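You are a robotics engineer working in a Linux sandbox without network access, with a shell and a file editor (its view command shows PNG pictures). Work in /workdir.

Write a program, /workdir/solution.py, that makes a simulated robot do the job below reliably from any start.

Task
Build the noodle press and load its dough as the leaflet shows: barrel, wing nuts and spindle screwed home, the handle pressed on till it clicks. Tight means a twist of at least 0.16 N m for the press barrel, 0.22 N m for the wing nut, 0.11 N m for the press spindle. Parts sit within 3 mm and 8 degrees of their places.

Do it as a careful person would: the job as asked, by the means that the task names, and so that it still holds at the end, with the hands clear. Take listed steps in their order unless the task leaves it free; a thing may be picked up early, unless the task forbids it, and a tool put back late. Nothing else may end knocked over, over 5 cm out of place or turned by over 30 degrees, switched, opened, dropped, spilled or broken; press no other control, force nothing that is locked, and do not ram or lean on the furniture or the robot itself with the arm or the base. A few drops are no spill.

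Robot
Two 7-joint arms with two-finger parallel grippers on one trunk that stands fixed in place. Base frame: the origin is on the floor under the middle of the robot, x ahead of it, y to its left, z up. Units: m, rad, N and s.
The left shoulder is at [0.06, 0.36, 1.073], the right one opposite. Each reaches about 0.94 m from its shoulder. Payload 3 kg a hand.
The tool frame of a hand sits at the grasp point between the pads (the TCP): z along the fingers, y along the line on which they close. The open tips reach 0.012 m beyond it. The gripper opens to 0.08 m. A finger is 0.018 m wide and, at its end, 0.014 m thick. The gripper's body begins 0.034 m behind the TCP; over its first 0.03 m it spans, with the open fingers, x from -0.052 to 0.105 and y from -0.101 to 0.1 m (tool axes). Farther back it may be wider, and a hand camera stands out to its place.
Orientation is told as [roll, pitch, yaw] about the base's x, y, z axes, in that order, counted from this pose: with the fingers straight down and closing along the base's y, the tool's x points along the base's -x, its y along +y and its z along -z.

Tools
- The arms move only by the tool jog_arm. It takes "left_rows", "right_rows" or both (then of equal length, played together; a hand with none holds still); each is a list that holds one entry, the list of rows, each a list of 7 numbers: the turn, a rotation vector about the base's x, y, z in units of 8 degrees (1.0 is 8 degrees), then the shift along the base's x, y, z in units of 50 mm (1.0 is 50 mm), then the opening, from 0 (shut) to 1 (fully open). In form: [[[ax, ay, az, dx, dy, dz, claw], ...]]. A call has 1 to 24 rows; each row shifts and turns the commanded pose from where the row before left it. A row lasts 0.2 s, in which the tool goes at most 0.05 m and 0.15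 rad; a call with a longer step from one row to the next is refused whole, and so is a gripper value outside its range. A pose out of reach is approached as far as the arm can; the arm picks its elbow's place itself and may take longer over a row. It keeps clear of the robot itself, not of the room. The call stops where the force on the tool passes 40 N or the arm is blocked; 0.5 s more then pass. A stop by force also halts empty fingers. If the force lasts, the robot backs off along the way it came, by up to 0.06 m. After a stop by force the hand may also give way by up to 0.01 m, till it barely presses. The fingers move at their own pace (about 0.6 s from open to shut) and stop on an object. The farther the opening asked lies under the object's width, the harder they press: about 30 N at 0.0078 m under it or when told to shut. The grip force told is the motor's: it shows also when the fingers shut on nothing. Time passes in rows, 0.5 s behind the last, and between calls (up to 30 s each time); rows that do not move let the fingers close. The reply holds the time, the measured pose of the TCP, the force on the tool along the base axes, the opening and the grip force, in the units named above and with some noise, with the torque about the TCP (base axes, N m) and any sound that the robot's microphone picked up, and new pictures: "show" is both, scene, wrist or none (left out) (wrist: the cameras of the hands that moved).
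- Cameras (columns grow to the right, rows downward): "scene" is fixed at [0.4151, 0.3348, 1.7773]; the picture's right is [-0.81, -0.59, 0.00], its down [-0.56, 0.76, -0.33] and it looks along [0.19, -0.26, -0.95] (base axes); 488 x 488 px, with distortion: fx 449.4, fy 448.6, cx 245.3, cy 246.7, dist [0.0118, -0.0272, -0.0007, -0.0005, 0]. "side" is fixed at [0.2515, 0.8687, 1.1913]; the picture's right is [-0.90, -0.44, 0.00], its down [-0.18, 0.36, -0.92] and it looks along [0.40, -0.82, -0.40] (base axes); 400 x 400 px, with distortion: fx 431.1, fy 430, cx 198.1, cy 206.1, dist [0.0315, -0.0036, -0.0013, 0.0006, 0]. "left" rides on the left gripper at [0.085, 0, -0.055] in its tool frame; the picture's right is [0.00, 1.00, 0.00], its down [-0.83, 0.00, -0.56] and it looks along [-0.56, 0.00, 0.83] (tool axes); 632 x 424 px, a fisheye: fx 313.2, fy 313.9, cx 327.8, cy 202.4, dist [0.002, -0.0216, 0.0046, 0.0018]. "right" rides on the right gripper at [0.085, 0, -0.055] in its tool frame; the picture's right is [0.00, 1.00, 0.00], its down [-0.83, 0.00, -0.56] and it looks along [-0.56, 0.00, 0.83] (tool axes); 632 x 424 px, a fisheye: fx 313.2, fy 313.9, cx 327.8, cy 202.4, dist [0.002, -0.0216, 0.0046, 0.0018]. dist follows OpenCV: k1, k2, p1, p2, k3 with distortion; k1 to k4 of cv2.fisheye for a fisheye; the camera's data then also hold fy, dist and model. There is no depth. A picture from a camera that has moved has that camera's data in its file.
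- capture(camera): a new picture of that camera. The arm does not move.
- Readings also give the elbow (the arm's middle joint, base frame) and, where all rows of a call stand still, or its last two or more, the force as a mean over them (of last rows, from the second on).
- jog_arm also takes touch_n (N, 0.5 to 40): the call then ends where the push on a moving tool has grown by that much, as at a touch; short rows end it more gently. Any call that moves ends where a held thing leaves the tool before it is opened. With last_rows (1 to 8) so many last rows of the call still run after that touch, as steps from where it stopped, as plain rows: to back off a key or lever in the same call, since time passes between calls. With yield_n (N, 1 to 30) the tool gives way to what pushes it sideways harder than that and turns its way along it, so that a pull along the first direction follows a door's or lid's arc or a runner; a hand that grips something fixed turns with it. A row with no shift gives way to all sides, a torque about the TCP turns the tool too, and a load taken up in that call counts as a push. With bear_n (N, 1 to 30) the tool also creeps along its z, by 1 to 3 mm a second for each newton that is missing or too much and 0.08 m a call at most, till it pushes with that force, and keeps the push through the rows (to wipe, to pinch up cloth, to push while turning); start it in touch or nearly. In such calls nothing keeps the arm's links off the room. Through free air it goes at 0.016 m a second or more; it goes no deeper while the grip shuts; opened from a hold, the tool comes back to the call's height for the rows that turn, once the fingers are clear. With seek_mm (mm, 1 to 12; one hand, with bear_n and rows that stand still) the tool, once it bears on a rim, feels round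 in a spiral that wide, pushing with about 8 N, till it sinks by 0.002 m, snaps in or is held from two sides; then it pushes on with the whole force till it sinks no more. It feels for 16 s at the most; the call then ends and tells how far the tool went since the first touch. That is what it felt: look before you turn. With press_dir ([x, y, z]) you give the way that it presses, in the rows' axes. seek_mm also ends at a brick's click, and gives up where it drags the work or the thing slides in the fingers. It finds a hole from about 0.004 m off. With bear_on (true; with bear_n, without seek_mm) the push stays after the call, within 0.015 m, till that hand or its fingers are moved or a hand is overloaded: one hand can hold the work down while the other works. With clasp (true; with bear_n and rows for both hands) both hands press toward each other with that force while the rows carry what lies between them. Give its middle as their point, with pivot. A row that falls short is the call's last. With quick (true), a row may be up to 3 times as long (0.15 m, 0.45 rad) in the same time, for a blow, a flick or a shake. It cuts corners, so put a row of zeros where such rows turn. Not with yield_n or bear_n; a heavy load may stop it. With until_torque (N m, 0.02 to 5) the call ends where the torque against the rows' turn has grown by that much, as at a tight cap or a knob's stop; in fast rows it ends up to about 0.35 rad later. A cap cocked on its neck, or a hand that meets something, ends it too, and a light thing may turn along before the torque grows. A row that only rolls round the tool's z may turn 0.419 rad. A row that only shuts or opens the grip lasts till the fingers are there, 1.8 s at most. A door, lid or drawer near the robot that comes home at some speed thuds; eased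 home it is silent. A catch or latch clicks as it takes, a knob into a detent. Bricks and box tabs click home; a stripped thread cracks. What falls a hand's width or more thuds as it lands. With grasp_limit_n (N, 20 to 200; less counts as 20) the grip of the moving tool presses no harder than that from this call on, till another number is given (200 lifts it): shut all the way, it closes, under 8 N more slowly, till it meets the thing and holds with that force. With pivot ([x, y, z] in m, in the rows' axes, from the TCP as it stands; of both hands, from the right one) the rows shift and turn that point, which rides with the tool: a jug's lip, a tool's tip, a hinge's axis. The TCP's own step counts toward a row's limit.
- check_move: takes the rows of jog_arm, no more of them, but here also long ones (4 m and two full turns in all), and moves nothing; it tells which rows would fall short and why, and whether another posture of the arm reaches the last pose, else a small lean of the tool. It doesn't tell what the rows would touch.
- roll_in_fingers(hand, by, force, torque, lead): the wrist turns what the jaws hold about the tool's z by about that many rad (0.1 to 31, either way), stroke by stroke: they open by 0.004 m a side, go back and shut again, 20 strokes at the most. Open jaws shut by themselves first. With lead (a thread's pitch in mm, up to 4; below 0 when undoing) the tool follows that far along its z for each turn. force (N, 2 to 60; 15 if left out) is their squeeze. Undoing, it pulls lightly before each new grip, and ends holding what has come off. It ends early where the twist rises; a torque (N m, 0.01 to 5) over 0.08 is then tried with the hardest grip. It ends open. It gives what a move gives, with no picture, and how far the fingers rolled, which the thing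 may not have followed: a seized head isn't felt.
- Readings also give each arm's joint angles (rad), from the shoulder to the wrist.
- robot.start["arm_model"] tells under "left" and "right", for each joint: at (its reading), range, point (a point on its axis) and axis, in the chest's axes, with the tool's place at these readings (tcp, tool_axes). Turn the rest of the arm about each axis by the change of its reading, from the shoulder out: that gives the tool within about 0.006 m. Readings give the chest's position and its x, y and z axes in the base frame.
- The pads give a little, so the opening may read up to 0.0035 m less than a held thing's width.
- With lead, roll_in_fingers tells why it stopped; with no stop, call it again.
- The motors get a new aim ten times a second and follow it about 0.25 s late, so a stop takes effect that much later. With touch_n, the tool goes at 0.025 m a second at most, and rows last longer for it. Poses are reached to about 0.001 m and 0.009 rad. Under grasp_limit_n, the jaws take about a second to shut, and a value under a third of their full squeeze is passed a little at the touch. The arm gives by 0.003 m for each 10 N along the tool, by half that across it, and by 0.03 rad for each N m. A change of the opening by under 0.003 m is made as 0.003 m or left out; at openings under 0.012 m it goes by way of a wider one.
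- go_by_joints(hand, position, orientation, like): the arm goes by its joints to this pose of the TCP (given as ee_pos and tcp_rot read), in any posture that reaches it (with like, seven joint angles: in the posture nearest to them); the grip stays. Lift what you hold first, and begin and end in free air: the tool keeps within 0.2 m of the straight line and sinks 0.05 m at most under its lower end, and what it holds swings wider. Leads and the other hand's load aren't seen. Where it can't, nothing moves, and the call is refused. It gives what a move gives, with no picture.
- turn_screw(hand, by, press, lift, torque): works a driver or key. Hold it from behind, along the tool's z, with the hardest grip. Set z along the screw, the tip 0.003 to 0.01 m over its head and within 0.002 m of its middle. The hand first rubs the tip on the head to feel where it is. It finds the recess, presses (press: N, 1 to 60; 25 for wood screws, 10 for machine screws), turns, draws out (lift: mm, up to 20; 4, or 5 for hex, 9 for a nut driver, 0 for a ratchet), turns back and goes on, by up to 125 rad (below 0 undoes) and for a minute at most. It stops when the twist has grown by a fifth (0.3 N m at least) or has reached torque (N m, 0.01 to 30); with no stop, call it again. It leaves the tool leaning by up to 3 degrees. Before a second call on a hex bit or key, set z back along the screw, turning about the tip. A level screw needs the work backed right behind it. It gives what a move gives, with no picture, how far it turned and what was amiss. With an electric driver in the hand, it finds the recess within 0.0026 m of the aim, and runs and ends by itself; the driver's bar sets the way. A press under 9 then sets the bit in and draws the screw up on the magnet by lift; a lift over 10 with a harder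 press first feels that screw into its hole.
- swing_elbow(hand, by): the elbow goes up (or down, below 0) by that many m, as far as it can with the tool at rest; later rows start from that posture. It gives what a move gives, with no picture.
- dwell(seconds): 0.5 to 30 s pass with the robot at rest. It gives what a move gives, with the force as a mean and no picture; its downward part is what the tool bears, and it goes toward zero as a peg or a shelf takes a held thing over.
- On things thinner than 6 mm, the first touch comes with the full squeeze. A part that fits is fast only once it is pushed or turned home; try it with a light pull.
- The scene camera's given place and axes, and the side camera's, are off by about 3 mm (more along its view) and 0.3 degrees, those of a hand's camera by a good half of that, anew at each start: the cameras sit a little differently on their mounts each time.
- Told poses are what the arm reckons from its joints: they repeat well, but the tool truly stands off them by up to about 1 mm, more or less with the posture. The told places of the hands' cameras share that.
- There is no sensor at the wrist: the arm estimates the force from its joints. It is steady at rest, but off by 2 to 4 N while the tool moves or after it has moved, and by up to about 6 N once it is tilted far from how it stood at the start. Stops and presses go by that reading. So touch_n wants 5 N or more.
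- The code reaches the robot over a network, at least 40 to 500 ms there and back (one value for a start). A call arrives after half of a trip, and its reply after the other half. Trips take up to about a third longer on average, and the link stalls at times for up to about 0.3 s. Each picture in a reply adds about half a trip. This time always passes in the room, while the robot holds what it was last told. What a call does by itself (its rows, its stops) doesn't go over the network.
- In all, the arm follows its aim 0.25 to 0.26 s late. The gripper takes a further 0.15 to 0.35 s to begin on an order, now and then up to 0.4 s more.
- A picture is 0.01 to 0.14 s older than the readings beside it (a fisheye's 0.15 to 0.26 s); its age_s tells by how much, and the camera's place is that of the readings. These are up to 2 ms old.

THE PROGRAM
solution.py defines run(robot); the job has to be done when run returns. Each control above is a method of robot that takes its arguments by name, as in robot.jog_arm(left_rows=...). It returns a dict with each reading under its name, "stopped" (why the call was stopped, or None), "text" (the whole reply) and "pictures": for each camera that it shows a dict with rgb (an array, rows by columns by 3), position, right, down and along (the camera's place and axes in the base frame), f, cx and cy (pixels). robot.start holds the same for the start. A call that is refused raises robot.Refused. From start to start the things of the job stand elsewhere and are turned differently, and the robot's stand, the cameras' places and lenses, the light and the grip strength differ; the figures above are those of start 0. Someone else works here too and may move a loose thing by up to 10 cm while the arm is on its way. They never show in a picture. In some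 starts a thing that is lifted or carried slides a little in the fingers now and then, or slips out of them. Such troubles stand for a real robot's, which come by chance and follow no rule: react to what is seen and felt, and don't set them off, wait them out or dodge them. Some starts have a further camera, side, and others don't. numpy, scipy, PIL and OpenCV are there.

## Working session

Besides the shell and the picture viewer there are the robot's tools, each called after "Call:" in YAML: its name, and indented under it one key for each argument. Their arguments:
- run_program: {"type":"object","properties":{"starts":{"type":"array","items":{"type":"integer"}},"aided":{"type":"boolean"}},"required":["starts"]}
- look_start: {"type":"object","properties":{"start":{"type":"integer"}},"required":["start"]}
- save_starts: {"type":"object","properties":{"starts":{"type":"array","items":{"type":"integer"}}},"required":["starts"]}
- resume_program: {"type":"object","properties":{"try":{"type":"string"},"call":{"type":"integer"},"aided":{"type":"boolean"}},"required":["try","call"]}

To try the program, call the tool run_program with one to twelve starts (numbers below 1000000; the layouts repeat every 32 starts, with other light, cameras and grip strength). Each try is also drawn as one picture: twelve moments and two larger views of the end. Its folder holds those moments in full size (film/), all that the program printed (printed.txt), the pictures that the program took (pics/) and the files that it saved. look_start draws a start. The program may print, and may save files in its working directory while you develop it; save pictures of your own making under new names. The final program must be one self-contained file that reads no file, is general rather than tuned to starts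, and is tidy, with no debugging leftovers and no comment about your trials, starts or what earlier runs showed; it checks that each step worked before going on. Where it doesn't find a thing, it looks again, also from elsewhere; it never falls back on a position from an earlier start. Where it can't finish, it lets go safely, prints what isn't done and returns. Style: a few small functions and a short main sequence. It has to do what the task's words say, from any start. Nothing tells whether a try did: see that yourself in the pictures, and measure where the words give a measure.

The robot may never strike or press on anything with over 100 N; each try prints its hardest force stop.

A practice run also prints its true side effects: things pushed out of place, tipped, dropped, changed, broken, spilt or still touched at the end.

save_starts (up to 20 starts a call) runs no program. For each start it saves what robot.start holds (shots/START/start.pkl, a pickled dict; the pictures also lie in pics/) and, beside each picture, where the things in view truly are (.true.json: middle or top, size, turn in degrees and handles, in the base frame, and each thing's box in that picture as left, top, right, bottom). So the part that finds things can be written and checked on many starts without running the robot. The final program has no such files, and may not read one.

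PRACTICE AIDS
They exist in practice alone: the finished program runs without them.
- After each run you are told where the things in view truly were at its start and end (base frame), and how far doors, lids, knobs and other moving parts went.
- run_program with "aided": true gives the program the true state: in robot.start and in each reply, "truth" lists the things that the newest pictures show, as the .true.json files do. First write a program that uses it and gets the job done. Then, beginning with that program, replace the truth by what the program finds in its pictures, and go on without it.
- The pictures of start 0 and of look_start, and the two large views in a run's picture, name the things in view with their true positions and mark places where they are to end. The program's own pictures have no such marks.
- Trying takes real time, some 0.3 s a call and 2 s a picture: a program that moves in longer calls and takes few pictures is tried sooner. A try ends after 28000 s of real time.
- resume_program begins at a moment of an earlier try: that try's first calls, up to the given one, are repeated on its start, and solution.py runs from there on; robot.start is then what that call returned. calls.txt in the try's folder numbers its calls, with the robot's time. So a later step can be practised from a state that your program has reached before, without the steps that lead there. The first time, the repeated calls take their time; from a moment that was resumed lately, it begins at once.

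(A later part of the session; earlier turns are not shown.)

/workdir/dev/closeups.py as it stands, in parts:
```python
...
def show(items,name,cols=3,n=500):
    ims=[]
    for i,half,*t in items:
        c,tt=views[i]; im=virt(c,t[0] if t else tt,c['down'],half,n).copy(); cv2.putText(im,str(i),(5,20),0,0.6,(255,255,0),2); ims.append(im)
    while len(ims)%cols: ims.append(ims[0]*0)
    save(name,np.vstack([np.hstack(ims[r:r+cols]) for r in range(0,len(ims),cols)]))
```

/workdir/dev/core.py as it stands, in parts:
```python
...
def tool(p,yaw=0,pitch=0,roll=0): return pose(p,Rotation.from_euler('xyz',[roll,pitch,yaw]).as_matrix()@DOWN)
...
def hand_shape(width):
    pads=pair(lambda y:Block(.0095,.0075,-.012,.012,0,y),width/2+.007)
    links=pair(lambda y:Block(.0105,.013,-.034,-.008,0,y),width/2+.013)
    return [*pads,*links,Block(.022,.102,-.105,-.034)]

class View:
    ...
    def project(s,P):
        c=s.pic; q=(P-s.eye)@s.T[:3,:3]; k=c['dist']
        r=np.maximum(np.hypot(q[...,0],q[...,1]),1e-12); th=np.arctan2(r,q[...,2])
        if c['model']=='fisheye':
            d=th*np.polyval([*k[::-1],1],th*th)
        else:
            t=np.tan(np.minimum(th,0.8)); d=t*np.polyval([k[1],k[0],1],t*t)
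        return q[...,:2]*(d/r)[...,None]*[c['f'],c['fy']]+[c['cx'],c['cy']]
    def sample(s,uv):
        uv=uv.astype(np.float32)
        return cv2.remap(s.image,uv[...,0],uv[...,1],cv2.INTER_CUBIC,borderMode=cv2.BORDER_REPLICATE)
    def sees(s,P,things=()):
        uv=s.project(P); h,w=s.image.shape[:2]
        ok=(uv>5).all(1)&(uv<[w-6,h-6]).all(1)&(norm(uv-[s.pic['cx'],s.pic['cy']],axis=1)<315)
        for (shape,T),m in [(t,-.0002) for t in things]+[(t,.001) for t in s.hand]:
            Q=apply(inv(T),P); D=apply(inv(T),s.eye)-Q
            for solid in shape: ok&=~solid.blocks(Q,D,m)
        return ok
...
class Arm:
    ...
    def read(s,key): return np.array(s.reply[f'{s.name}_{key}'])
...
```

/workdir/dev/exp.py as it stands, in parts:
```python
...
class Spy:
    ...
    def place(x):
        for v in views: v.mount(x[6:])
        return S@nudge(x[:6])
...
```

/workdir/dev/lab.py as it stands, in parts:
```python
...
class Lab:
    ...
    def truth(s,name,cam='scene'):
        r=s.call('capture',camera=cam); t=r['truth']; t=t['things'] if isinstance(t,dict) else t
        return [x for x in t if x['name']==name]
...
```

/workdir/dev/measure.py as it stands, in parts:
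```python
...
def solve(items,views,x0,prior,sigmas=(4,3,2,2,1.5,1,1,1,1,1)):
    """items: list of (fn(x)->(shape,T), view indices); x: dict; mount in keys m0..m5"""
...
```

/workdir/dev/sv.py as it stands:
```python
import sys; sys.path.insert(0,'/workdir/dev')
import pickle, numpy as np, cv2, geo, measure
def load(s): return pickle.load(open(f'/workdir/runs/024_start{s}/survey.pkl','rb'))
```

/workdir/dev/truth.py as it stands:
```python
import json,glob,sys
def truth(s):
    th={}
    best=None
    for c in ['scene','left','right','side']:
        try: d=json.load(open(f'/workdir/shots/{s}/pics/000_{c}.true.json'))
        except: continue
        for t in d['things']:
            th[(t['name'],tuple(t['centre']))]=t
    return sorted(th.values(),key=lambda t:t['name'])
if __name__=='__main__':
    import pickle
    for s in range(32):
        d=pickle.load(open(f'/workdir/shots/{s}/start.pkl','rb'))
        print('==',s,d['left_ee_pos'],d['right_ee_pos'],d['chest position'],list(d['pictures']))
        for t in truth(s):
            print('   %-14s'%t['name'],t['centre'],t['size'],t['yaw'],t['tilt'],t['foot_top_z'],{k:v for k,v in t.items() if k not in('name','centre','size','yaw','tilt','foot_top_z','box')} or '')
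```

View /workdir/view/t.png

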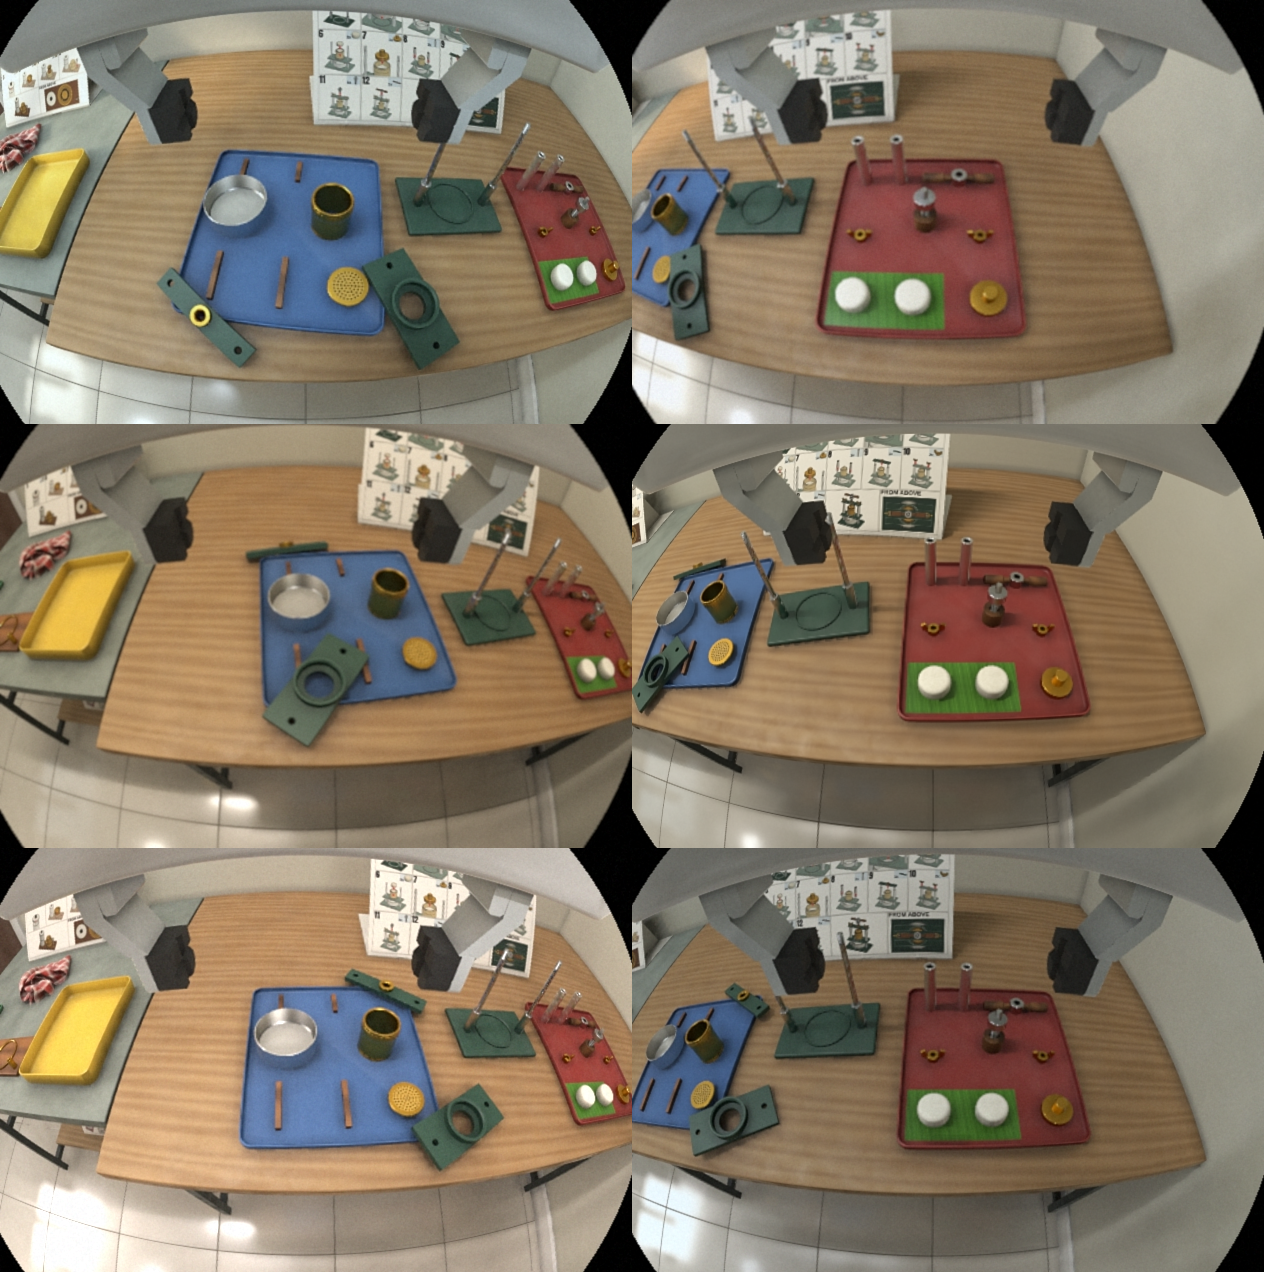

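```bash
cd /workdir && cat > /tmp/col.py <<'EOF'
import sys; sys.path.insert(0,'/workdir/dev')
from sv import *; from core import *; from truth import truth
import collections
st=collections.defaultdict(list)
def ring(c,r,z): a=np.linspace(0,6.28,24); return np.c_[c[0]+r*np.cos(a),c[1]+r*np.sin(a),z+0*a]
for s in range(32):
    T=truth(s); g=lambda n:[t for t in T if t['name']==n]
    if s<12: pics=[(p,n,w) for p,n,w in load(s)]
    else:
        d=pickle.load(open(f'/workdir/shots/{s}/start.pkl','rb')); pics=[(d['pictures'][k],tool(d[k+'_ee_pos']),.08) for k in ('left','right')]
    for p,now,w in pics:
        v=View(p,hand=[(hand_shape(w),now)])
        def add(name,P):
            ok=v.sees(P)&(norm(P[:,:2]-v.eye[:2],axis=1)<.3)
            if ok.mean()>.8:
                c=np.median(v.sample(v.project(P[ok])[None])[0],0); h=cv2.cvtColor(c[None,None].astype(np.float32)/255,cv2.COLOR_RGB2HSV)[0,0]
                st[name].append([(h[0]+30)%360-30,h[1],h[2],np.log(c[0]/c[1]),np.log(c[2]/c[1])])
        for n,r,dz in (('press stand',.025,-.174),('dough lump',.01,0),('noodle disc',.015,0),('press piston',.016,-.018),('wing nut',.006,-.01),('press bridge',.01,0),('noodle bowl',.015,-.034),('press handle',.009,0),('press spindle',.01,-.015),('spacer tube',.0075,0),('press barrel',.026,0),('barrel cradle',.04,-.012)):
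            for t in g(n):
                if t['tilt']<3: add(n,ring(t['centre'],r,t['foot_top_z'][1]+dz))
        for t in g('press stand'): add('table',ring(np.array(t['centre'])-[.1,0,0],.03,.74))
        for t in g('noodle bowl'): add('blue',ring(t['centre'],.06,.744))
        for t in g('wing nut'): add('red',ring(t['centre'],.03,.744))
np.set_printoptions(precision=2,suppress=True,linewidth=200)
for k,a in st.items():
    a=np.array(a); print('%-14s'%k,len(a),*[np.percentile(a[:,i],[2,50,98]) for i in range(5)])
EOF
python3 /tmp/col.py
```

```text
dough lump     80 [31.52 45.09 89.  ] [0.01 0.12 0.24] [0.69 0.88 1.  ] [-0.02  0.03  0.11] [-0.17 -0.09 -0.01]
noodle disc    35 [35.14 39.02 49.48] [0.21 0.62 0.69] [0.51 0.65 0.96] [0.08 0.24 0.3 ] [-0.88 -0.73 -0.14]
noodle bowl    31 [  9.61  51.73 252.96] [0.   0.05 0.16] [0.61 0.87 1.  ] [-0.05  0.01  0.07] [-0.12 -0.04  0.01]
press barrel   40 [ 20.01  42.05 172.97] [0.06 0.37 0.59] [0.34 0.45 0.66] [-0.16  0.08  0.25] [-0.65 -0.34  0.04]
press piston   34 [36.06 38.58 41.37] [0.72 0.77 0.82] [0.42 0.52 0.68] [0.26 0.32 0.38] [-1.34 -1.13 -1.  ]
wing nut       81 [14.28 32.73 48.05] [0.44 0.65 0.75] [0.37 0.51 0.91] [0.09 0.36 0.64] [-0.97 -0.72 -0.28]
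press spindle  38 [  7.96  35.92 112.22] [0.03 0.12 0.24] [0.4  0.53 0.74] [-0.01  0.05  0.17] [-0.16 -0.08  0.  ]
red            71 [-0.96  4.54  8.12] [0.43 0.53 0.61] [0.41 0.52 0.68] [0.54 0.66 0.79] [-0.16 -0.08  0.01]
press stand    27 [ 96.46 128.68 153.91] [0.17 0.24 0.3 ] [0.19 0.26 0.38] [-0.36 -0.27 -0.13] [-0.31 -0.21 -0.12]
table          33 [28.53 30.95 35.22] [0.39 0.46 0.55] [0.38 0.49 0.62] [0.19 0.25 0.32] [-0.48 -0.37 -0.27]
blue           22 [205.62 217.17 223.18] [0.17 0.27 0.38] [0.42 0.47 0.6 ] [-0.22 -0.15 -0.06] [0.1  0.16 0.27]
press handle   30 [12.17 31.31 57.01] [0.05 0.18 0.41] [0.38 0.49 0.64] [0.01 0.08 0.36] [-0.22 -0.11 -0.04]
spacer tube    56 [15.03 32.87 40.28] [0.11 0.29 0.47] [0.4  0.56 0.83] [0.04 0.14 0.32] [-0.39 -0.19 -0.07]
press bridge   13 [36.05 39.27 49.79] [0.41 0.65 0.71] [0.39 0.6  0.84] [0.08 0.25 0.32] [-0.98 -0.77 -0.43]
barrel cradle  20 [100.74 149.22 196.96] [0.1  0.15 0.26] [0.2  0.35 0.41] [-0.28 -0.15 -0.1 ] [-0.26 -0.09  0.06]
```

```bash
cd /workdir && python3 - <<'EOF'
import sys; sys.path.insert(0,'dev')
from truth import truth
import numpy as np
for s in range(32):
    T=truth(s); g=lambda n:[t for t in T if t['name']==n]
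    l=g('leaflet'); st=g('press stand')[0]; b=g('press bridge')[0]
    if l and s%3==0: print(s,l[0]['centre'],l[0]['size'],l[0]['yaw'],l[0]['tilt'],l[0]['foot_top_z'],st['centre'][:2],b['centre'][:2])
print(set(t['name'] for s in range(32) for t in truth(s)))
# sag of a joint-space move between two poses at one height
a,b=.3266,.3928
def ik(r,z):
    r,z=r-.088,z+.207-1.073; d=np.hypot(r,z); g=np.arctan2(r,z)
    return np.array([g-np.arccos((a*a+d*d-b*b)/(2*a*d)),g+np.arccos((b*b+d*d-a*a)/(2*b*d))])
for r0,r1 in ((.35,.77),(.5,.77),(.35,.6)):
    q=np.linspace(ik(r0,1.0),ik(r1,1.0),11); print(r0,r1,np.round(a*np.cos(q[:,0])+b*np.cos(q[:,1])+1.073-.207,3))
EOF
```

```text
{'press barrel', 'blue tray', 'noodle bowl', 'press piston', 'press spindle', 'red tray', 'press bridge', 'spacer tube', 'dough lump', 'wing nut', 'barrel cradle', 'noodle disc', 'press handle', 'press stand'}
0.35 0.77 [1.    1.024 1.043 1.055 1.063 1.064 1.06  1.051 1.038 1.021 1.   ]
0.5 0.77 [1.    1.009 1.015 1.02  1.022 1.023 1.021 1.018 1.014 1.007 1.   ]
0.35 0.6 [1.    1.008 1.014 1.019 1.022 1.022 1.022 1.019 1.014 1.008 1.   ]
```

```bash
mkdir -p /workdir/src && cd /workdir/src && cat > 1_geometry.py <<'EOF'
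"""Builds the noodle press and loads its dough, guided by the two hand cameras.

Each part is modelled as a few simple solids. Their outlines are matched to the pictures to find
the parts and to measure how they sit in the fingers; the solids also serve to choose free grips.
Poses are 4 x 4 matrices in the base frame, and a part's origin is the middle of its underside.
"""
from collections import namedtuple
from itertools import product

import cv2
import numpy as np
from numpy.linalg import inv, norm
from scipy.spatial.transform import Rotation

DEG = np.pi / 180
TABLE = 0.74
UP = np.array([0.0, 0.0, 1.0])
FINGERS_DOWN = np.diag([-1.0, 1.0, -1.0])


class Trouble(Exception):
    """The job cannot go on."""


class Retry(Exception):
    """The step at hand has to be begun again."""


# ---------------------------------------------------------------- poses

def turn(vector):
    return Rotation.from_rotvec(vector).as_matrix()


def pose(point=(0, 0, 0), axes=np.eye(3)):
    T = np.eye(4)
    T[:3, :3], T[:3, 3] = axes, point
    return T


def nudge(six):
    return pose(six[:3], turn(six[3:]))


def upright(point, yaw=0.0):
    return pose(point, turn(UP * yaw))


def tool(point, yaw=0.0, pitch=0.0, roll=0.0):
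    return pose(point, Rotation.from_euler('xyz', [roll, pitch, yaw]).as_matrix() @ FINGERS_DOWN)


def tool_angles(T):
    """Roll, pitch and yaw as the robot counts them."""
    return Rotation.from_matrix(T[:3, :3] @ FINGERS_DOWN).as_euler('xyz')


def raised(T, height):
    return pose(UP * height) @ T


def apply(T, points):
    return np.asarray(points) @ T[:3, :3].T + T[:3, 3]


def unit(v):
    return v / np.maximum(norm(v, axis=-1, keepdims=True), 1e-12)


def wrap(angle):
    return (angle + np.pi) % (2 * np.pi) - np.pi


def heading(T):
    return np.arctan2(T[1, 0], T[0, 0])


def tilt(T):
    return np.arccos(np.clip(T[2, 2], -1, 1))


def apart(A, B):
    """Level distance between two poses."""
    return norm((A - B)[:2, 3])


# ---------------------------------------------------------------- solids

def line(a, b, step):
    """Rows of point and direction along a straight edge."""
    a, b = np.array(a, float), np.array(b, float)
    n = max(1, int(norm(b - a) / step))
    return np.c_[a + (b - a) * (np.arange(n)[:, None] + 0.5) / n, np.tile(unit(b - a), (n, 1))]


def slab(start, way, low, high):
    """Where rays enter and leave the space between two bounds."""
    way = np.where(abs(way) < 1e-9, 1e-9, way)
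    a, b = (low - start) / way, (high - start) / way
    return np.minimum(a, b), np.maximum(a, b)


def chord(start, way, radius):
    """Where rays enter and leave a circle; in reverse order if they miss it."""
    length = np.maximum((way * way).sum(1), 1e-12)
    middle = -(start * way).sum(1) / length
    half = middle ** 2 - ((start * start).sum(1) - radius ** 2) / length
    half = np.sign(half) * np.sqrt(abs(half))
    return middle - half, middle + half


class Round(namedtuple('Round', 'r z0 z1 bore x edges', defaults=(0, 0, 'tisb'))):
    """An upright cylinder or tube. The edges that show: top, inner, sides, bottom."""

    def hides(self, start, way, margin):
        flat = start[:, :2] - [self.x, 0]
        a, b = chord(flat, way[:, :2], self.r + margin)
        c, d = slab(start[:, 2], way[:, 2], self.z0 - margin, self.z1 + margin)
        enter, leave = np.maximum(a, c).clip(0), np.minimum(b, d).clip(None, 1)
        hit = (enter < leave) & (self.z1 > self.z0)
        if self.bore:
            a, b = chord(flat, way[:, :2], self.bore - margin)
            hit &= (enter < a) | (leave > b)
        return hit

    def distance(self, points):
        r, z = np.hypot(points[:, 0] - self.x, points[:, 1]), points[:, 2]
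        return np.hypot(r - r.clip(self.bore, self.r), z - z.clip(self.z0, self.z1))

    def outline(self, eye, step):
        edges = []
        for key, r, z in (('t', self.r, self.z1), ('i', self.bore, self.z1), ('b', self.r, self.z0)):
            if key in self.edges and r:
                a = np.linspace(0, 2 * np.pi, max(24, int(2 * np.pi * r / step)), endpoint=False)
                cos, sin = np.cos(a), np.sin(a)
                edges.append(np.c_[self.x + r * cos, r * sin, z + 0 * a, -sin, cos, 0 * a])
        away = np.hypot(eye[0] - self.x, eye[1])
        if 's' in self.edges and away > 1.2 * self.r:
            for side in (-1, 1):
                a = np.arctan2(eye[1], eye[0] - self.x) + side * np.arccos(self.r / away)
                foot = [self.x + self.r * np.cos(a), self.r * np.sin(a)]
                edges.append(line([*foot, self.z0], [*foot, self.z1], step))
        return edges


class Block(namedtuple('Block', 'half_x half_y z0 z1 x y edges', defaults=(0, 0, 'tsb'))):
    """A box. The edges that show: top, sides, bottom."""

    def bounds(self):
        return np.array([[self.x - self.half_x, self.y - self.half_y, self.z0],
                         [self.x + self.half_x, self.y + self.half_y, self.z1]])

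    def hides(self, start, way, margin):
        low, high = self.bounds()
        a, b = slab(start, way, low - margin, high + margin)
        return a.max(1).clip(0) < b.min(1).clip(None, 1)

    def distance(self, points):
        return norm(points - points.clip(*self.bounds()), axis=1)

    def outline(self, eye, step):
        corners = [(self.x + i * self.half_x, self.y + j * self.half_y)
                   for i, j in ((1, 1), (-1, 1), (-1, -1), (1, -1))]
        return [line(p, q, step) for a, b in zip(corners, corners[1:] + corners[:1])
                for key, p, q in (('t', (*a, self.z1), (*b, self.z1)), ('b', (*a, self.z0), (*b, self.z0)),
                                  ('s', (*a, self.z0), (*a, self.z1))) if key in self.edges]


class Rod(namedtuple('Rod', 'r x0 x1 z')):
    """A cylinder that lies along x."""
    SWAP = np.array([[0, 0, -1.0], [0, 1, 0], [1, 0, 0]])

    def stood(self):
        return Round(self.r, self.x0, self.x1, 0, -self.z, 's')

    def hides(self, start, way, margin):
        return self.stood().hides(start @ self.SWAP.T, way @ self.SWAP.T, margin)

    def distance(self, points):
        return self.stood().distance(points @ self.SWAP.T)

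    def outline(self, eye, step):
        return [np.c_[edge[:, :3] @ self.SWAP, edge[:, 3:] @ self.SWAP]
                for edge in self.stood().outline(self.SWAP @ eye, step)]


def outline(shape, eye=UP, step=0.003):
    return np.vstack([edge for solid in shape for edge in solid.outline(eye, step)])


def distance(shape, T, points):
    local = apply(inv(T), points)
    return np.min([solid.distance(local) for solid in shape], axis=0)


def pair(make, offset):
    return [make(-offset), make(offset)]


EOF
cat > 2_parts.py <<'EOF'
# ---------------------------------------------------------------- the parts and the hand

POST = 0.06
POST_TOP = 0.1837

# The first solid of each shape has the top face by which the part is recognised.
SHAPES = {
    'stand': [Block(0.0845, 0.0545, 0, 0.0098, edges='tb'), Round(0.0393, 0.0108, 0.0108, edges='t'),
              *pair(lambda x: Round(0.0079, 0.01, 0.0586, x=x), POST),
              *pair(lambda x: Round(0.0038, 0.0586, POST_TOP, x=x, edges='ts'), POST)],
    'cradle': [Block(0.075, 0.034, 0, 0.007), Round(0.0329, 0.007, 0.0186, 0.0295),
               Round(0.019, 0.007, 0.007, edges='t'),
               *pair(lambda x: Round(0.0046, 0.007, 0.007, x=x, edges='t'), POST)],
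    'bridge': [Block(0.075, 0.015, 0, 0.0096), Round(0.0127, 0.0096, 0.0177, 0.0078),
               *pair(lambda x: Round(0.0046, 0.0096, 0.0096, x=x, edges='t'), POST)],
    'bowl': [Round(0.0446, 0.004, 0.036, 0.0435, edges='tsb')],
    'barrel': [Round(0.027, 0.057, 0.0595, 0.0248, edges='ti'), Round(0.028, 0.043, 0.057, 0.0245, edges='s'),
               Round(0.0272, 0, 0.043, 0.0245, edges='sb')],
    'disc': [Round(0.0261, 0.001, 0.003, edges='t')],
    'piston': [Round(0.0229, 0, 0.0106), Round(0.008, 0.0106, 0.029)],
    'dough': [Round(0.021, 0.0044, 0.0197)],
    'spindle': [Round(0.0136, 0.048, 0.0613), Round(0.0054, 0, 0.048, edges='sb'),
                Round(0.0038, 0.0613, 0.0758, edges='ts')],
    'handle': [Round(0.0118, 0, 0.0177, 0.0055), Rod(0.0078, 0.0245, 0.056, 0.009),
               Rod(0.0078, -0.056, -0.0245, 0.009)],
    'spacer': [Round(0.0089, 0, 0.09, 0.006)],
    'nut': [Round(0.0081, 0, 0.0108, 0.0041),
            *pair(lambda x: Block(0.0032, 0.0016, 0.008, 0.0196, x, edges='t'), 0.0142)],
}

# Colours as log(red / green) and log(blue / green), and how far they may stray.
TEAL, BRASS, PALE, STEEL = (-0.22, -0.16, 0.13), (0.3, -0.85, 0.3), (0.03, -0.08, 0.12), (0.08, -0.12, 0.2)
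COLOURS = {'stand': TEAL, 'cradle': TEAL, 'bridge': TEAL, 'bowl': STEEL, 'barrel': (0.15, -0.5, 0.35),
           'disc': BRASS, 'piston': BRASS, 'dough': PALE, 'spindle': STEEL, 'handle': STEEL,
           'spacer': STEEL, 'nut': BRASS}
ROUND = ('bowl', 'barrel', 'disc', 'piston', 'dough', 'spindle', 'spacer')
PLATES = ('cradle', 'bridge')

# How high a part's underside may lie over the table: on it, on a tray, on a tray's slats.
RESTS = {'stand': (0,), 'cradle': (0.002, 0.012), 'bridge': (0.002, 0.012), 'disc': (0.013, 0.003)}


def hand_shape(opening):
    """The fingers and the gripper's body, in the tool frame."""
    return [*pair(lambda y: Block(0.0095, 0.0075, -0.012, 0.012, 0, y), opening / 2 + 0.007),
            *pair(lambda y: Block(0.0105, 0.013, -0.034, -0.008, 0, y), opening / 2 + 0.013),
            Block(0.022, 0.102, -0.105, -0.034)]


EOF
cat > 3_vision.py <<'EOF'
# ---------------------------------------------------------------- seeing

class View:
    """A picture from a hand's fisheye camera."""

    def __init__(self, picture, hand, mount):
        self.picture, self.hand = picture, hand
        u, _, vt = np.linalg.svd(np.array([picture['right'], picture['down'], picture['along']]).T)
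        self.told = pose(picture['position'], u @ vt)
        self.image = cv2.GaussianBlur(picture['rgb'].astype(np.float32), (0, 0), 0.6)
        self.remount(mount)

    def remount(self, error):
        self.pose = self.told @ nudge(error)
        self.eye = self.pose[:3, 3]

    def project(self, points):
        lens, q = self.picture, (points - self.eye) @ self.pose[:3, :3]
        r = np.maximum(np.hypot(q[..., 0], q[..., 1]), 1e-12)
        angle = np.arctan2(r, q[..., 2])
        scale = angle * np.polyval([*lens['dist'][::-1], 1], angle ** 2) / r
        return q[..., :2] * scale[..., None] * [lens['f'], lens['fy']] + [lens['cx'], lens['cy']]

    def sample(self, pixels):
        return cv2.remap(self.image, pixels.astype(np.float32), None, cv2.INTER_CUBIC,
                         borderMode=cv2.BORDER_REPLICATE)

    def sees(self, points, things=()):
        """Which points lie in the picture, hidden neither by the hand nor by the things."""
        pixels, size = self.project(points), np.array(self.image.shape[1::-1])
        seen = ((pixels > 5) & (pixels < size - 6)).all(1) & (norm(pixels - size / 2, axis=1) < 310)
        for (shape, T), margin in [(self.hand, 0.001)] + [(thing, -0.0002) for thing in things]:
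            start = apply(inv(T), points)
            way = apply(inv(T), self.eye) - start
            for solid in shape:
                seen &= ~solid.hides(start, way, margin)
        return seen

    def outline(self, shape, T, others):
        edges = outline(shape, apply(inv(T), self.eye), max(0.0012, norm(T[:3, 3] - self.eye) / 110))
        return edges[self.sees(apply(T, edges[:, :3]), [(shape, T), *others])]

    def match(self, edges, T, reach):
        """For each outline point: the nearest edge in the picture, its normal and its weight."""
        points = apply(T, edges[:, :3])
        pixels = self.project(points)
        along = unit(self.project(points + edges[:, 3:] @ T[:3, :3].T * 1e-4) - pixels)
        normal = along[:, ::-1] * [1, -1]
        steps = np.arange(-2 * np.ceil(2.5 * reach + 1), 2 * np.ceil(2.5 * reach + 1) + 1) / 2
        across = pixels[:, None] + normal[:, None] * steps[:, None]
        profile = sum(self.sample(across + along[:, None] * k) for k in (-1, 0, 1)) / 3
        slope = norm(profile[:, 2:] - profile[:, :-2], axis=2)
        before, peak, after, steps = slope[:, :-2], slope[:, 1:-1], slope[:, 2:], steps[2:-2]
        peak = np.where((peak >= after) & (peak > before), peak, 0)
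        best = np.arange(len(edges)), (peak / (peak + 10) * np.exp(-0.5 * (steps / reach) ** 2)).argmax(1)
        bend = np.minimum((before - 2 * peak + after)[best], -1e-6)
        offset = steps[best[1]] + 0.25 * (before - after)[best] / bend * (peak[best] > 0)
        return pixels + normal * offset[:, None], normal, np.clip((peak[best] - 2.5) / 12, 0, 1)


def adjust(shape, views, place, slack, others=(), start=3):
    """Finds the numbers x, each within about its slack, for which the shape at place(x) fits the
    views best. Returns them with the share of the outline that lies on edges."""
    slack = np.asarray(slack, float)
    x, free = np.zeros(len(slack)), np.flatnonzero(slack)
    prior = 1 / slack[free] ** 2
    for reach in [r for r in (12, 8, 6, 4, 3, 2, 1.5, 1, 1) if r <= start]:
        T = place(x)
        shown = [(view, view.outline(shape, T, others)) for view in views]
        shown = [(view, edges, *view.match(edges, T, reach)) for view, edges in shown if len(edges) > 8]
        if not shown:
            return x, 0.0

        def misses(trial):
            at = place(trial)
            return np.concatenate([((view.project(apply(at, edges[:, :3])) - found) * normal).sum(1)
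                                   for view, edges, found, normal, _ in shown])

        weight, miss = np.concatenate([each[-1] for each in shown]), misses(x)
        slope = np.array([(misses(x + 1e-6 * np.eye(len(x))[i]) - miss) / 1e-6 for i in free]).T
        change = np.zeros(len(free))
        for _ in range(5):
            trust = weight / (1 + ((miss + slope @ change) / (0.5 * reach)) ** 2)
            change = -np.linalg.solve(slope.T @ (slope * trust[:, None]) + np.diag(prior),
                                      slope.T @ (trust * miss) + prior * x[free])
        x[free] += change
    place(x)
    return x, float(np.mean(np.minimum(1, 2 * weight) * np.exp(-0.5 * ((miss + slope @ change) / 0.6) ** 2)))


def fit(shape, T, views, slack, others=(), start=3, about=None):
    """Refines a pose; slack is along and about the axes of the frame `about`, or the part's own."""
    frame = T if about is None else about
    back = inv(frame) @ T
    x, score = adjust(shape, views, lambda trial: frame @ nudge(trial) @ back, slack, others, start)
    return frame @ nudge(x) @ back, score


def likeness(image, colour):
    logs = np.log(image.clip(0) + 6)
    red, blue, spread = colour
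    off = (logs[..., 0] - logs[..., 1] - red) ** 2 + (logs[..., 2] - logs[..., 1] - blue) ** 2
    return np.exp(-0.5 * off / spread ** 2)


class Plan:
    """The workplace as seen from above, on a grid whose rows run along x."""
    CELL, COARSE = 0.0015, 8

    def __init__(self, views):
        self.views = views
        eyes = np.array([view.eye[:2] for view in views])
        self.corner = eyes.min(0) - [0.08, 0.36]
        self.count = ((eyes.max(0) + [0.42, 0.36] - self.corner) / self.CELL // self.COARSE).astype(int)

    def point(self, cell):
        return self.corner + np.asarray(cell) * self.CELL

    def layers(self, z):
        """Each view laid on the level plane at z, with how well it sees each cell."""
        nodes = self.point(np.indices(self.count).transpose(1, 2, 0) * self.COARSE + (self.COARSE - 1) / 2)
        nodes = np.dstack([nodes, np.full(self.count, z)])
        size = tuple(self.count[::-1] * self.COARSE)
        for view in self.views:
            weight = view.sees(nodes.reshape(-1, 3)).reshape(self.count) * unit(view.eye - nodes)[..., 2] ** 6
            yield view.sample(cv2.resize(view.project(nodes), size)), cv2.resize(weight, size)

    def features(self, z, colour):
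        """Edge direction as a doubled angle (two channels) and likeness to the colour."""
        total, weights = 0, 0.03
        for image, weight in self.layers(z):
            gx, gy = cv2.Sobel(image, -1, 0, 1), cv2.Sobel(image, -1, 1, 0)
            edge = np.dstack([np.einsum('ijk,ijk->ij', gx - gy, gx + gy), np.einsum('ijk,ijk->ij', gx, 2 * gy)])
            edge /= np.hypot(edge[..., :1], edge[..., 1:]) + 60 ** 2
            total = total + np.dstack([edge, likeness(image, colour)]) * weight[..., None]
            weights = weights + weight[..., None]
        return cv2.GaussianBlur((total / weights).astype(np.float32), (0, 0), 0.8)

    def stencil(self, shape, yaw):
        """The features that the shape's face would show."""
        face, T = shape[0], upright((0, 0, 0), yaw)
        edges = outline(shape, step=self.CELL / 2)
        edges = edges[(abs(edges[:, 2] - face.z1) < 0.0011) & (edges[:, 5] == 0)]
        half = int(norm(edges[:, :2], axis=1).max() / self.CELL) + 2
        cells = np.round(apply(T, edges[:, :3])[:, :2] / self.CELL).astype(int) + half
        doubled = 2 * (np.arctan2(edges[:, 4], edges[:, 3]) + yaw + np.pi / 2)
        stencil = np.zeros((2 * half + 1, 2 * half + 1, 3), np.float32)
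        np.add.at(stencil, tuple(cells.T), np.c_[np.cos(doubled), np.sin(doubled), 0 * doubled] / len(edges))
        grid = (np.indices(stencil.shape[:2]).reshape(2, -1).T - half) * self.CELL
        inside = distance([face], T, np.c_[grid, np.full(len(grid), face.z1)]) < 0.0004
        stencil[..., 2] = 0.5 * inside.reshape(stencil.shape[:2]) / inside.sum()
        return stencil

    def guesses(self, kind, count):
        """The poses at which the plan looks most like the part."""
        shape, peaks = SHAPES[kind], []
        yaws = np.arange(0, np.pi, 7.5 * DEG) if isinstance(shape[0], Block) else [0]
        for rest in RESTS.get(kind, (0.004,)):
            features = self.features(TABLE + rest + shape[0].z1, COLOURS[kind])
            for yaw in yaws:
                stencil = self.stencil(shape, yaw)
                scores = cv2.matchTemplate(features, stencil, cv2.TM_CCORR)
                for _ in range(count):
                    _, score, _, (column, row) = cv2.minMaxLoc(scores)
                    point = self.point(np.array([row, column]) + len(stencil) // 2)
                    peaks.append((score, upright((*point, TABLE + rest), yaw)))
                    cv2.circle(scores, (column, row), 14, 0, -1)
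        best = []
        for score, T in sorted(peaks, key=lambda peak: -peak[0]):
            if len(best) < count and all(apart(T, other) > 0.02 for _, other in best):
                best.append((score, T))
        return best


EOF
cat > /workdir/dev/tfind.py <<'EOF'
import sys,time; sys.path.insert(0,'/workdir/dev')
from sv import load
from truth import truth
exec(''.join(open(f'/workdir/src/{n}').read() for n in ('1_geometry.py','2_parts.py','3_vision.py')))
NAME=dict(stand='press stand',cradle='barrel cradle',bridge='press bridge',bowl='noodle bowl',barrel='press barrel',disc='noodle disc',piston='press piston',dough='dough lump',spindle='press spindle',handle='press handle',spacer='spacer tube',nut='wing nut')
if __name__=='__main__':
  res={k:[] for k in SHAPES}
  for s in range(12):
    t0=time.time(); d=load(s); T=truth(s); V=[View(p,(hand_shape(w),n),np.zeros(6)) for p,n,w in d]
    for k in SHAPES:
        tr=[t for t in T if t['name']==NAME[k]]
        side=0 if tr[0]['centre'][1]>-.05 else 1
        g=Plan(V[side::2]).guesses(k,6)
        ok=[min(norm(G[:2,3]-t['centre'][:2]) for t in tr)<.012 for _,G in g]
        good=[sc for (sc,_),o in zip(g,ok) if o]; bad=[sc for (sc,_),o in zip(g,ok) if not o]
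        res[k].append((good[len(tr)-1] if len(good)>=len(tr) else 0,max(bad)))
    print(s,round(time.time()-t0,1),end='; ')
  print()
  for k,r in res.items(): print('%-8s'%k,' '.join('%2d/%2d'%(a*100,b*100) for a,b in r))
EOF
cd /workdir && python3 dev/tfind.py
```

```text
0 3.6; 1 3.8; 2 3.8; 3 3.7; 4 3.6; 5 3.9; 6 4.0; 7 4.1; 8 3.9; 9 4.2; 10 4.1; 11 4.9; 
stand    72/48 67/43  0/35 64/54  0/37 75/50  0/38 80/51 79/51 80/51 86/52 76/51
cradle   76/51 70/48 73/44 76/55 80/53 80/59 82/47 86/56 84/60 93/59 83/61 84/57
bridge   79/55 88/54 54/46 69/58 75/55 73/61 87/56 74/60 89/63 81/64 93/65 80/61
bowl     103/62 123/69 120/66 125/66 116/67 122/75 125/66 112/70 121/67 110/65 116/66 110/68
barrel   119/58 122/67 112/60 121/60 119/62 123/79 118/62 126/70 124/66 121/57 126/67 117/58
disc     122/67 129/68 126/78 129/62 128/72 128/65 130/58 124/62 133/67 129/67 129/61 126/69
piston   103/63 92/62 89/63 83/64 89/62 101/66 89/63 96/65 93/64 95/61 92/63 95/61
dough    126/69 106/60 131/78 124/65 134/70 131/67 125/62 133/65 124/77 124/70 132/72 129/75
spindle  114/76 118/74 107/105 114/77 105/82 119/86 108/78 117/92 110/77 107/96 113/73 114/104
handle   120/90 121/82 111/93 118/81 110/84 119/66 111/79 122/72 118/86 118/87 119/82 119/87
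spacer   101/94 115/88 94/102 106/89 96/90 110/96 101/84 110/96 107/94 103/97 104/91 98/97
nut      91/66 97/65 90/66 88/66 82/59 95/73 86/72 96/70 81/69 87/70 93/64 93/68
```

```bash
cd /workdir/src && python3 - <<'EOF'
s=open('3_vision.py').read()
s=s.replace("[0.08, 0.36]","[0.1, 0.48]").replace("[0.42, 0.36]","[0.42, 0.48]")
s=s.rstrip('\n')+'''


def refine(kind, T, views, others=(), start=4):
    """Fits a loose part to the views. Plates may lie aslant on a tray's rim."""
    slack = (0.01, 0.01, 0.005, 0.2, 0.1, 0.1) if kind in PLATES else (
        0.01, 0.01, 0 if kind == 'stand' else 0.001, 0, 0, 0 if kind in ROUND else 0.2)
    return fit(SHAPES[kind], T, views, slack, others, start)


def identify(kind, plan, others):
    """The likeliest pose of a part of this kind, away from the other things, with its score."""
    shape, best = SHAPES[kind], (0, None)
    if kind in PLATES:
        variants = [nudge([0, 0, 0, roll, 0, 0]) for roll in (0, -0.4, 0.4)]
    else:
        yaws = np.arange(0, np.pi, 15 * DEG) if kind in ('nut', 'handle') else [0]
        variants = [upright((0, 0, 0), yaw) for yaw in yaws]
    for look, guess in plan.guesses(kind, 6):
        if look < 0.45 or look + 1 < best[0] or any(apart(guess, T) < 0.025 for _, T in others):
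            continue
        views = sorted(plan.views, key=lambda view: apart(view.pose, guess))[:2]
        near = [thing for thing in others if apart(thing[1], guess) < 0.15]
        for variant in variants:
            T, score = refine(kind, guess @ variant, views, near)
            if look + score > best[0] and apart(T, guess) < 0.02:
                best = look + score, T
    return best


'''
open('3_vision.py','w').write(s)
EOF
cat > /workdir/dev/tfind2.py <<'EOF'
from tfind import *
res={k:[] for k in SHAPES}; err={k:[] for k in SHAPES}
for s in range(int(sys.argv[1]),int(sys.argv[2])):
    t0=time.time(); d=load(s); T=truth(s); V=[View(p,(hand_shape(w),n),np.zeros(6)) for p,n,w in d]; plans=[Plan(V[0::2]),Plan(V[1::2])]; found=[]
    for k in SHAPES:
        tr=[t for t in T if t['name']==NAME[k]]
        for _ in tr:
            sc,G=max((identify(k,p,found) for p in plans),key=lambda b:b[0])
            found.append((SHAPES[k],G)); t=min(tr,key=lambda t:norm(G[:2,3]-t['centre'][:2])); c=apply(G,[0,0,t['size'][2]/2])
            err[k].append('%d,%d,%d'%tuple(np.round((c-t['centre'])*1000))+('' if k in ROUND else '/%d'%round(wrap(2*(heading(G)-t['yaw']*DEG))/2/DEG))+('t%d:%d'%(tilt(G)/DEG,t['tilt']) if k in PLATES else ''))
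        sc2,_=max((identify(k,p,found) for p in plans),key=lambda b:b[0])
        res[k].append((sc,sc2))
    print(s,round(time.time()-t0,1),end='; ')
print()
for k,r in res.items(): print('%-8s'%k,' '.join('%2d/%2d'%(a*100,b*100) for a,b in r),'|',' '.join(err[k]))
EOF
cd /workdir/dev && (OMP_NUM_THREADS=1 python3 tfind2.py 0 6 > /tmp/a.txt & OMP_NUM_THREADS=1 python3 tfind2.py 6 12 > /tmp/b.txt; wait; cat /tmp/a.txt /tmp/b.txt)
```

```text
0 37.6; 1 35.8; 2 45.7; 3 37.8; 4 38.4; 5 36.9; 
stand    141/77 143/ 0 161/81 142/75 145/78 153/81 | -1,-1,0/-1 1,-3,0/0 3,-2,0/0 -1,-1,0/0 -4,-1,0/0 -2,-1,0/0
cradle   152/81 134/98 137/87 153/77 155/83 146/106 | 2,-2,-2/0t6:7 -2,-4,-5/0t6:8 1,0,1/-1t0:0 0,-3,-2/0t0:0 -1,-1,-1/0t6:7 1,0,-5/0t1:0
bridge   156/105 163/102 101/98 146/103 153/98 158/105 | 1,-2,-2/0t14:14 -2,-3,-2/0t1:0 -183,-360,-7/-3t1:30 -1,0,-2/0t13:13 0,-1,-2/0t0:0 0,-1,-2/1t1:0
bowl     164/107 186/103 172/94 181/105 178/97 196/108 | 0,-3,0 -2,-3,0 0,0,2 0,-3,1 -1,-1,0 0,-2,1
barrel   182/85 192/107 164/95 177/94 186/86 185/99 | 1,-2,-1 -2,-3,0 2,-1,-2 0,-3,0 -1,-1,-1 0,-1,-1
disc     209/130 213/127 210/175 218/117 214/165 214/135 | 1,-2,0 -2,-2,-1 0,0,0 -1,-2,0 -1,0,-1 2,-1,-10
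piston   179/94 170/99 165/99 160/92 161/87 177/90 | -2,0,0 1,-2,0 1,-1,-1 -1,-1,0 -5,-1,0 -3,-1,0
dough    197/117 184/129 203/127 195/139 209/123 196/108 | -2,0,0 -1,0,-1 1,-2,0 -3,-3,0 2,-2,-1 2,-2,-1 -1,-1,0 -1,-1,0 -5,-1,0 -5,-1,0 -3,-2,0 -2,-1,0
spindle  170/138 187/136 170/129 180/139 167/116 182/109 | -2,0,0 1,-2,0 1,-2,-1 -1,-1,-1 -5,-2,-1 -2,-2,0
handle   185/136 195/129 179/132 188/119 179/130 187/114 | -3,-1,-1/-1 1,-3,-1/0 0,-2,-1/-1 -1,-1,-1/0 -5,-2,-1/0 -2,-2,0/-1
spacer   151/115 176/129 157/130 158/127 150/125 162/118 | -2,-1,0 -2,-1,0 1,-3,-1 1,-3,-1 1,-3,-1 1,-3,-1 -1,-1,0 -1,-1,0 -5,-1,0 -5,-1,0 -2,-2,0 -2,-2,0
nut      153/ 0 175/127 166/100 166/104 159/95 178/90 | -2,-1,0/0 -2,0,0/1 1,-3,0/-1 1,-2,0/1 1,-2,0/-1 1,-2,0/1 -1,-1,-1/0 -1,-1,-1/0 -5,-1,0/0 -5,-2,0/-1 -2,-2,0/0 -3,-2,0/0
6 37.2; 7 37.0; 8 41.1; 9 38.1; 10 37.2; 11 35.6; 
stand    156/76 150/81 144/76 147/76 154/77 154/78 | -1,-3,0/1 1,-2,0/0 0,-2,0/0 -2,-2,0/0 1,-2,0/0 0,0,0/0
cradle   160/78 167/96 159/90 165/85 168/83 154/93 | 0,-2,-3/0t1:0 -1,0,0/0t0:0 0,-2,-3/0t1:0 0,0,-1/0t0:0 1,0,1/0t0:0 1,0,-3/0t0:0
bridge   160/103 149/105 170/102 157/102 177/105 157/100 | 1,-2,-2/0t2:0 -1,1,1/0t7:7 0,-2,-3/0t0:0 -2,-2,-1/0t0:0 1,-1,0/0t0:0 2,0,-5/0t0:0
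bowl     185/109 180/101 183/105 170/112 184/104 165/107 | 0,-2,0 -2,0,2 -2,-3,0 -2,-1,0 0,-1,1 0,0,-1
barrel   178/94 200/117 194/97 182/86 197/91 175/86 | -1,-3,-1 -1,0,0 -1,-2,-1 -1,-1,-1 1,-1,0 0,0,-1
disc     220/131 220/119 222/124 215/130 223/110 209/122 | 0,-1,0 -1,0,0 -1,-2,0 -2,0,0 1,-1,0 0,0,-1
piston   166/100 175/90 172/88 177/94 167/87 173/98 | -1,-1,0 0,-2,0 0,-3,0 -2,-1,-1 0,-1,0 0,1,-1
dough    193/147 198/106 187/147 192/129 195/138 196/127 | -1,-2,0 -1,-1,0 1,-2,0 1,-2,0 0,-4,-1 0,-2,0 -2,-2,0 -2,0,0 -1,-2,0 1,-2,0 1,0,-1 0,3,0
spindle  174/128 176/124 166/157 161/145 175/158 178/150 | 0,-2,-2 0,-2,0 0,-3,-1 -2,-2,-1 0,-1,-1 1,0,-1
handle   178/125 185/109 189/123 188/128 188/137 190/134 | -1,-2,-2/0 1,-2,-1/0 -1,-4,-2/0 -3,-2,-1/-1 0,-1,-1/0 0,0,-1/1
spacer   160/125 166/120 158/128 160/126 167/148 162/139 | -1,-3,-1 -1,-2,-1 1,-2,-1 1,-2,0 -1,-5,-1 -1,-4,-1 -3,-3,-1 -3,-3,-1 0,-2,-1 0,-2,-1 -1,-1,-1 -1,0,-1
nut      161/100 181/ 0 150/101 169/103 172/104 170/ 0 | -2,-2,0/0 -1,-1,-1/3 0,-2,0/-1 1,-1,0/0 1,-3,-1/0 1,-5,-1/0 -2,-1,-1/0 -2,-2,-1/-1 0,-2,-1/-1 0,-1,-1/0 0,-1,-1/-1 0,0,-1/0
```

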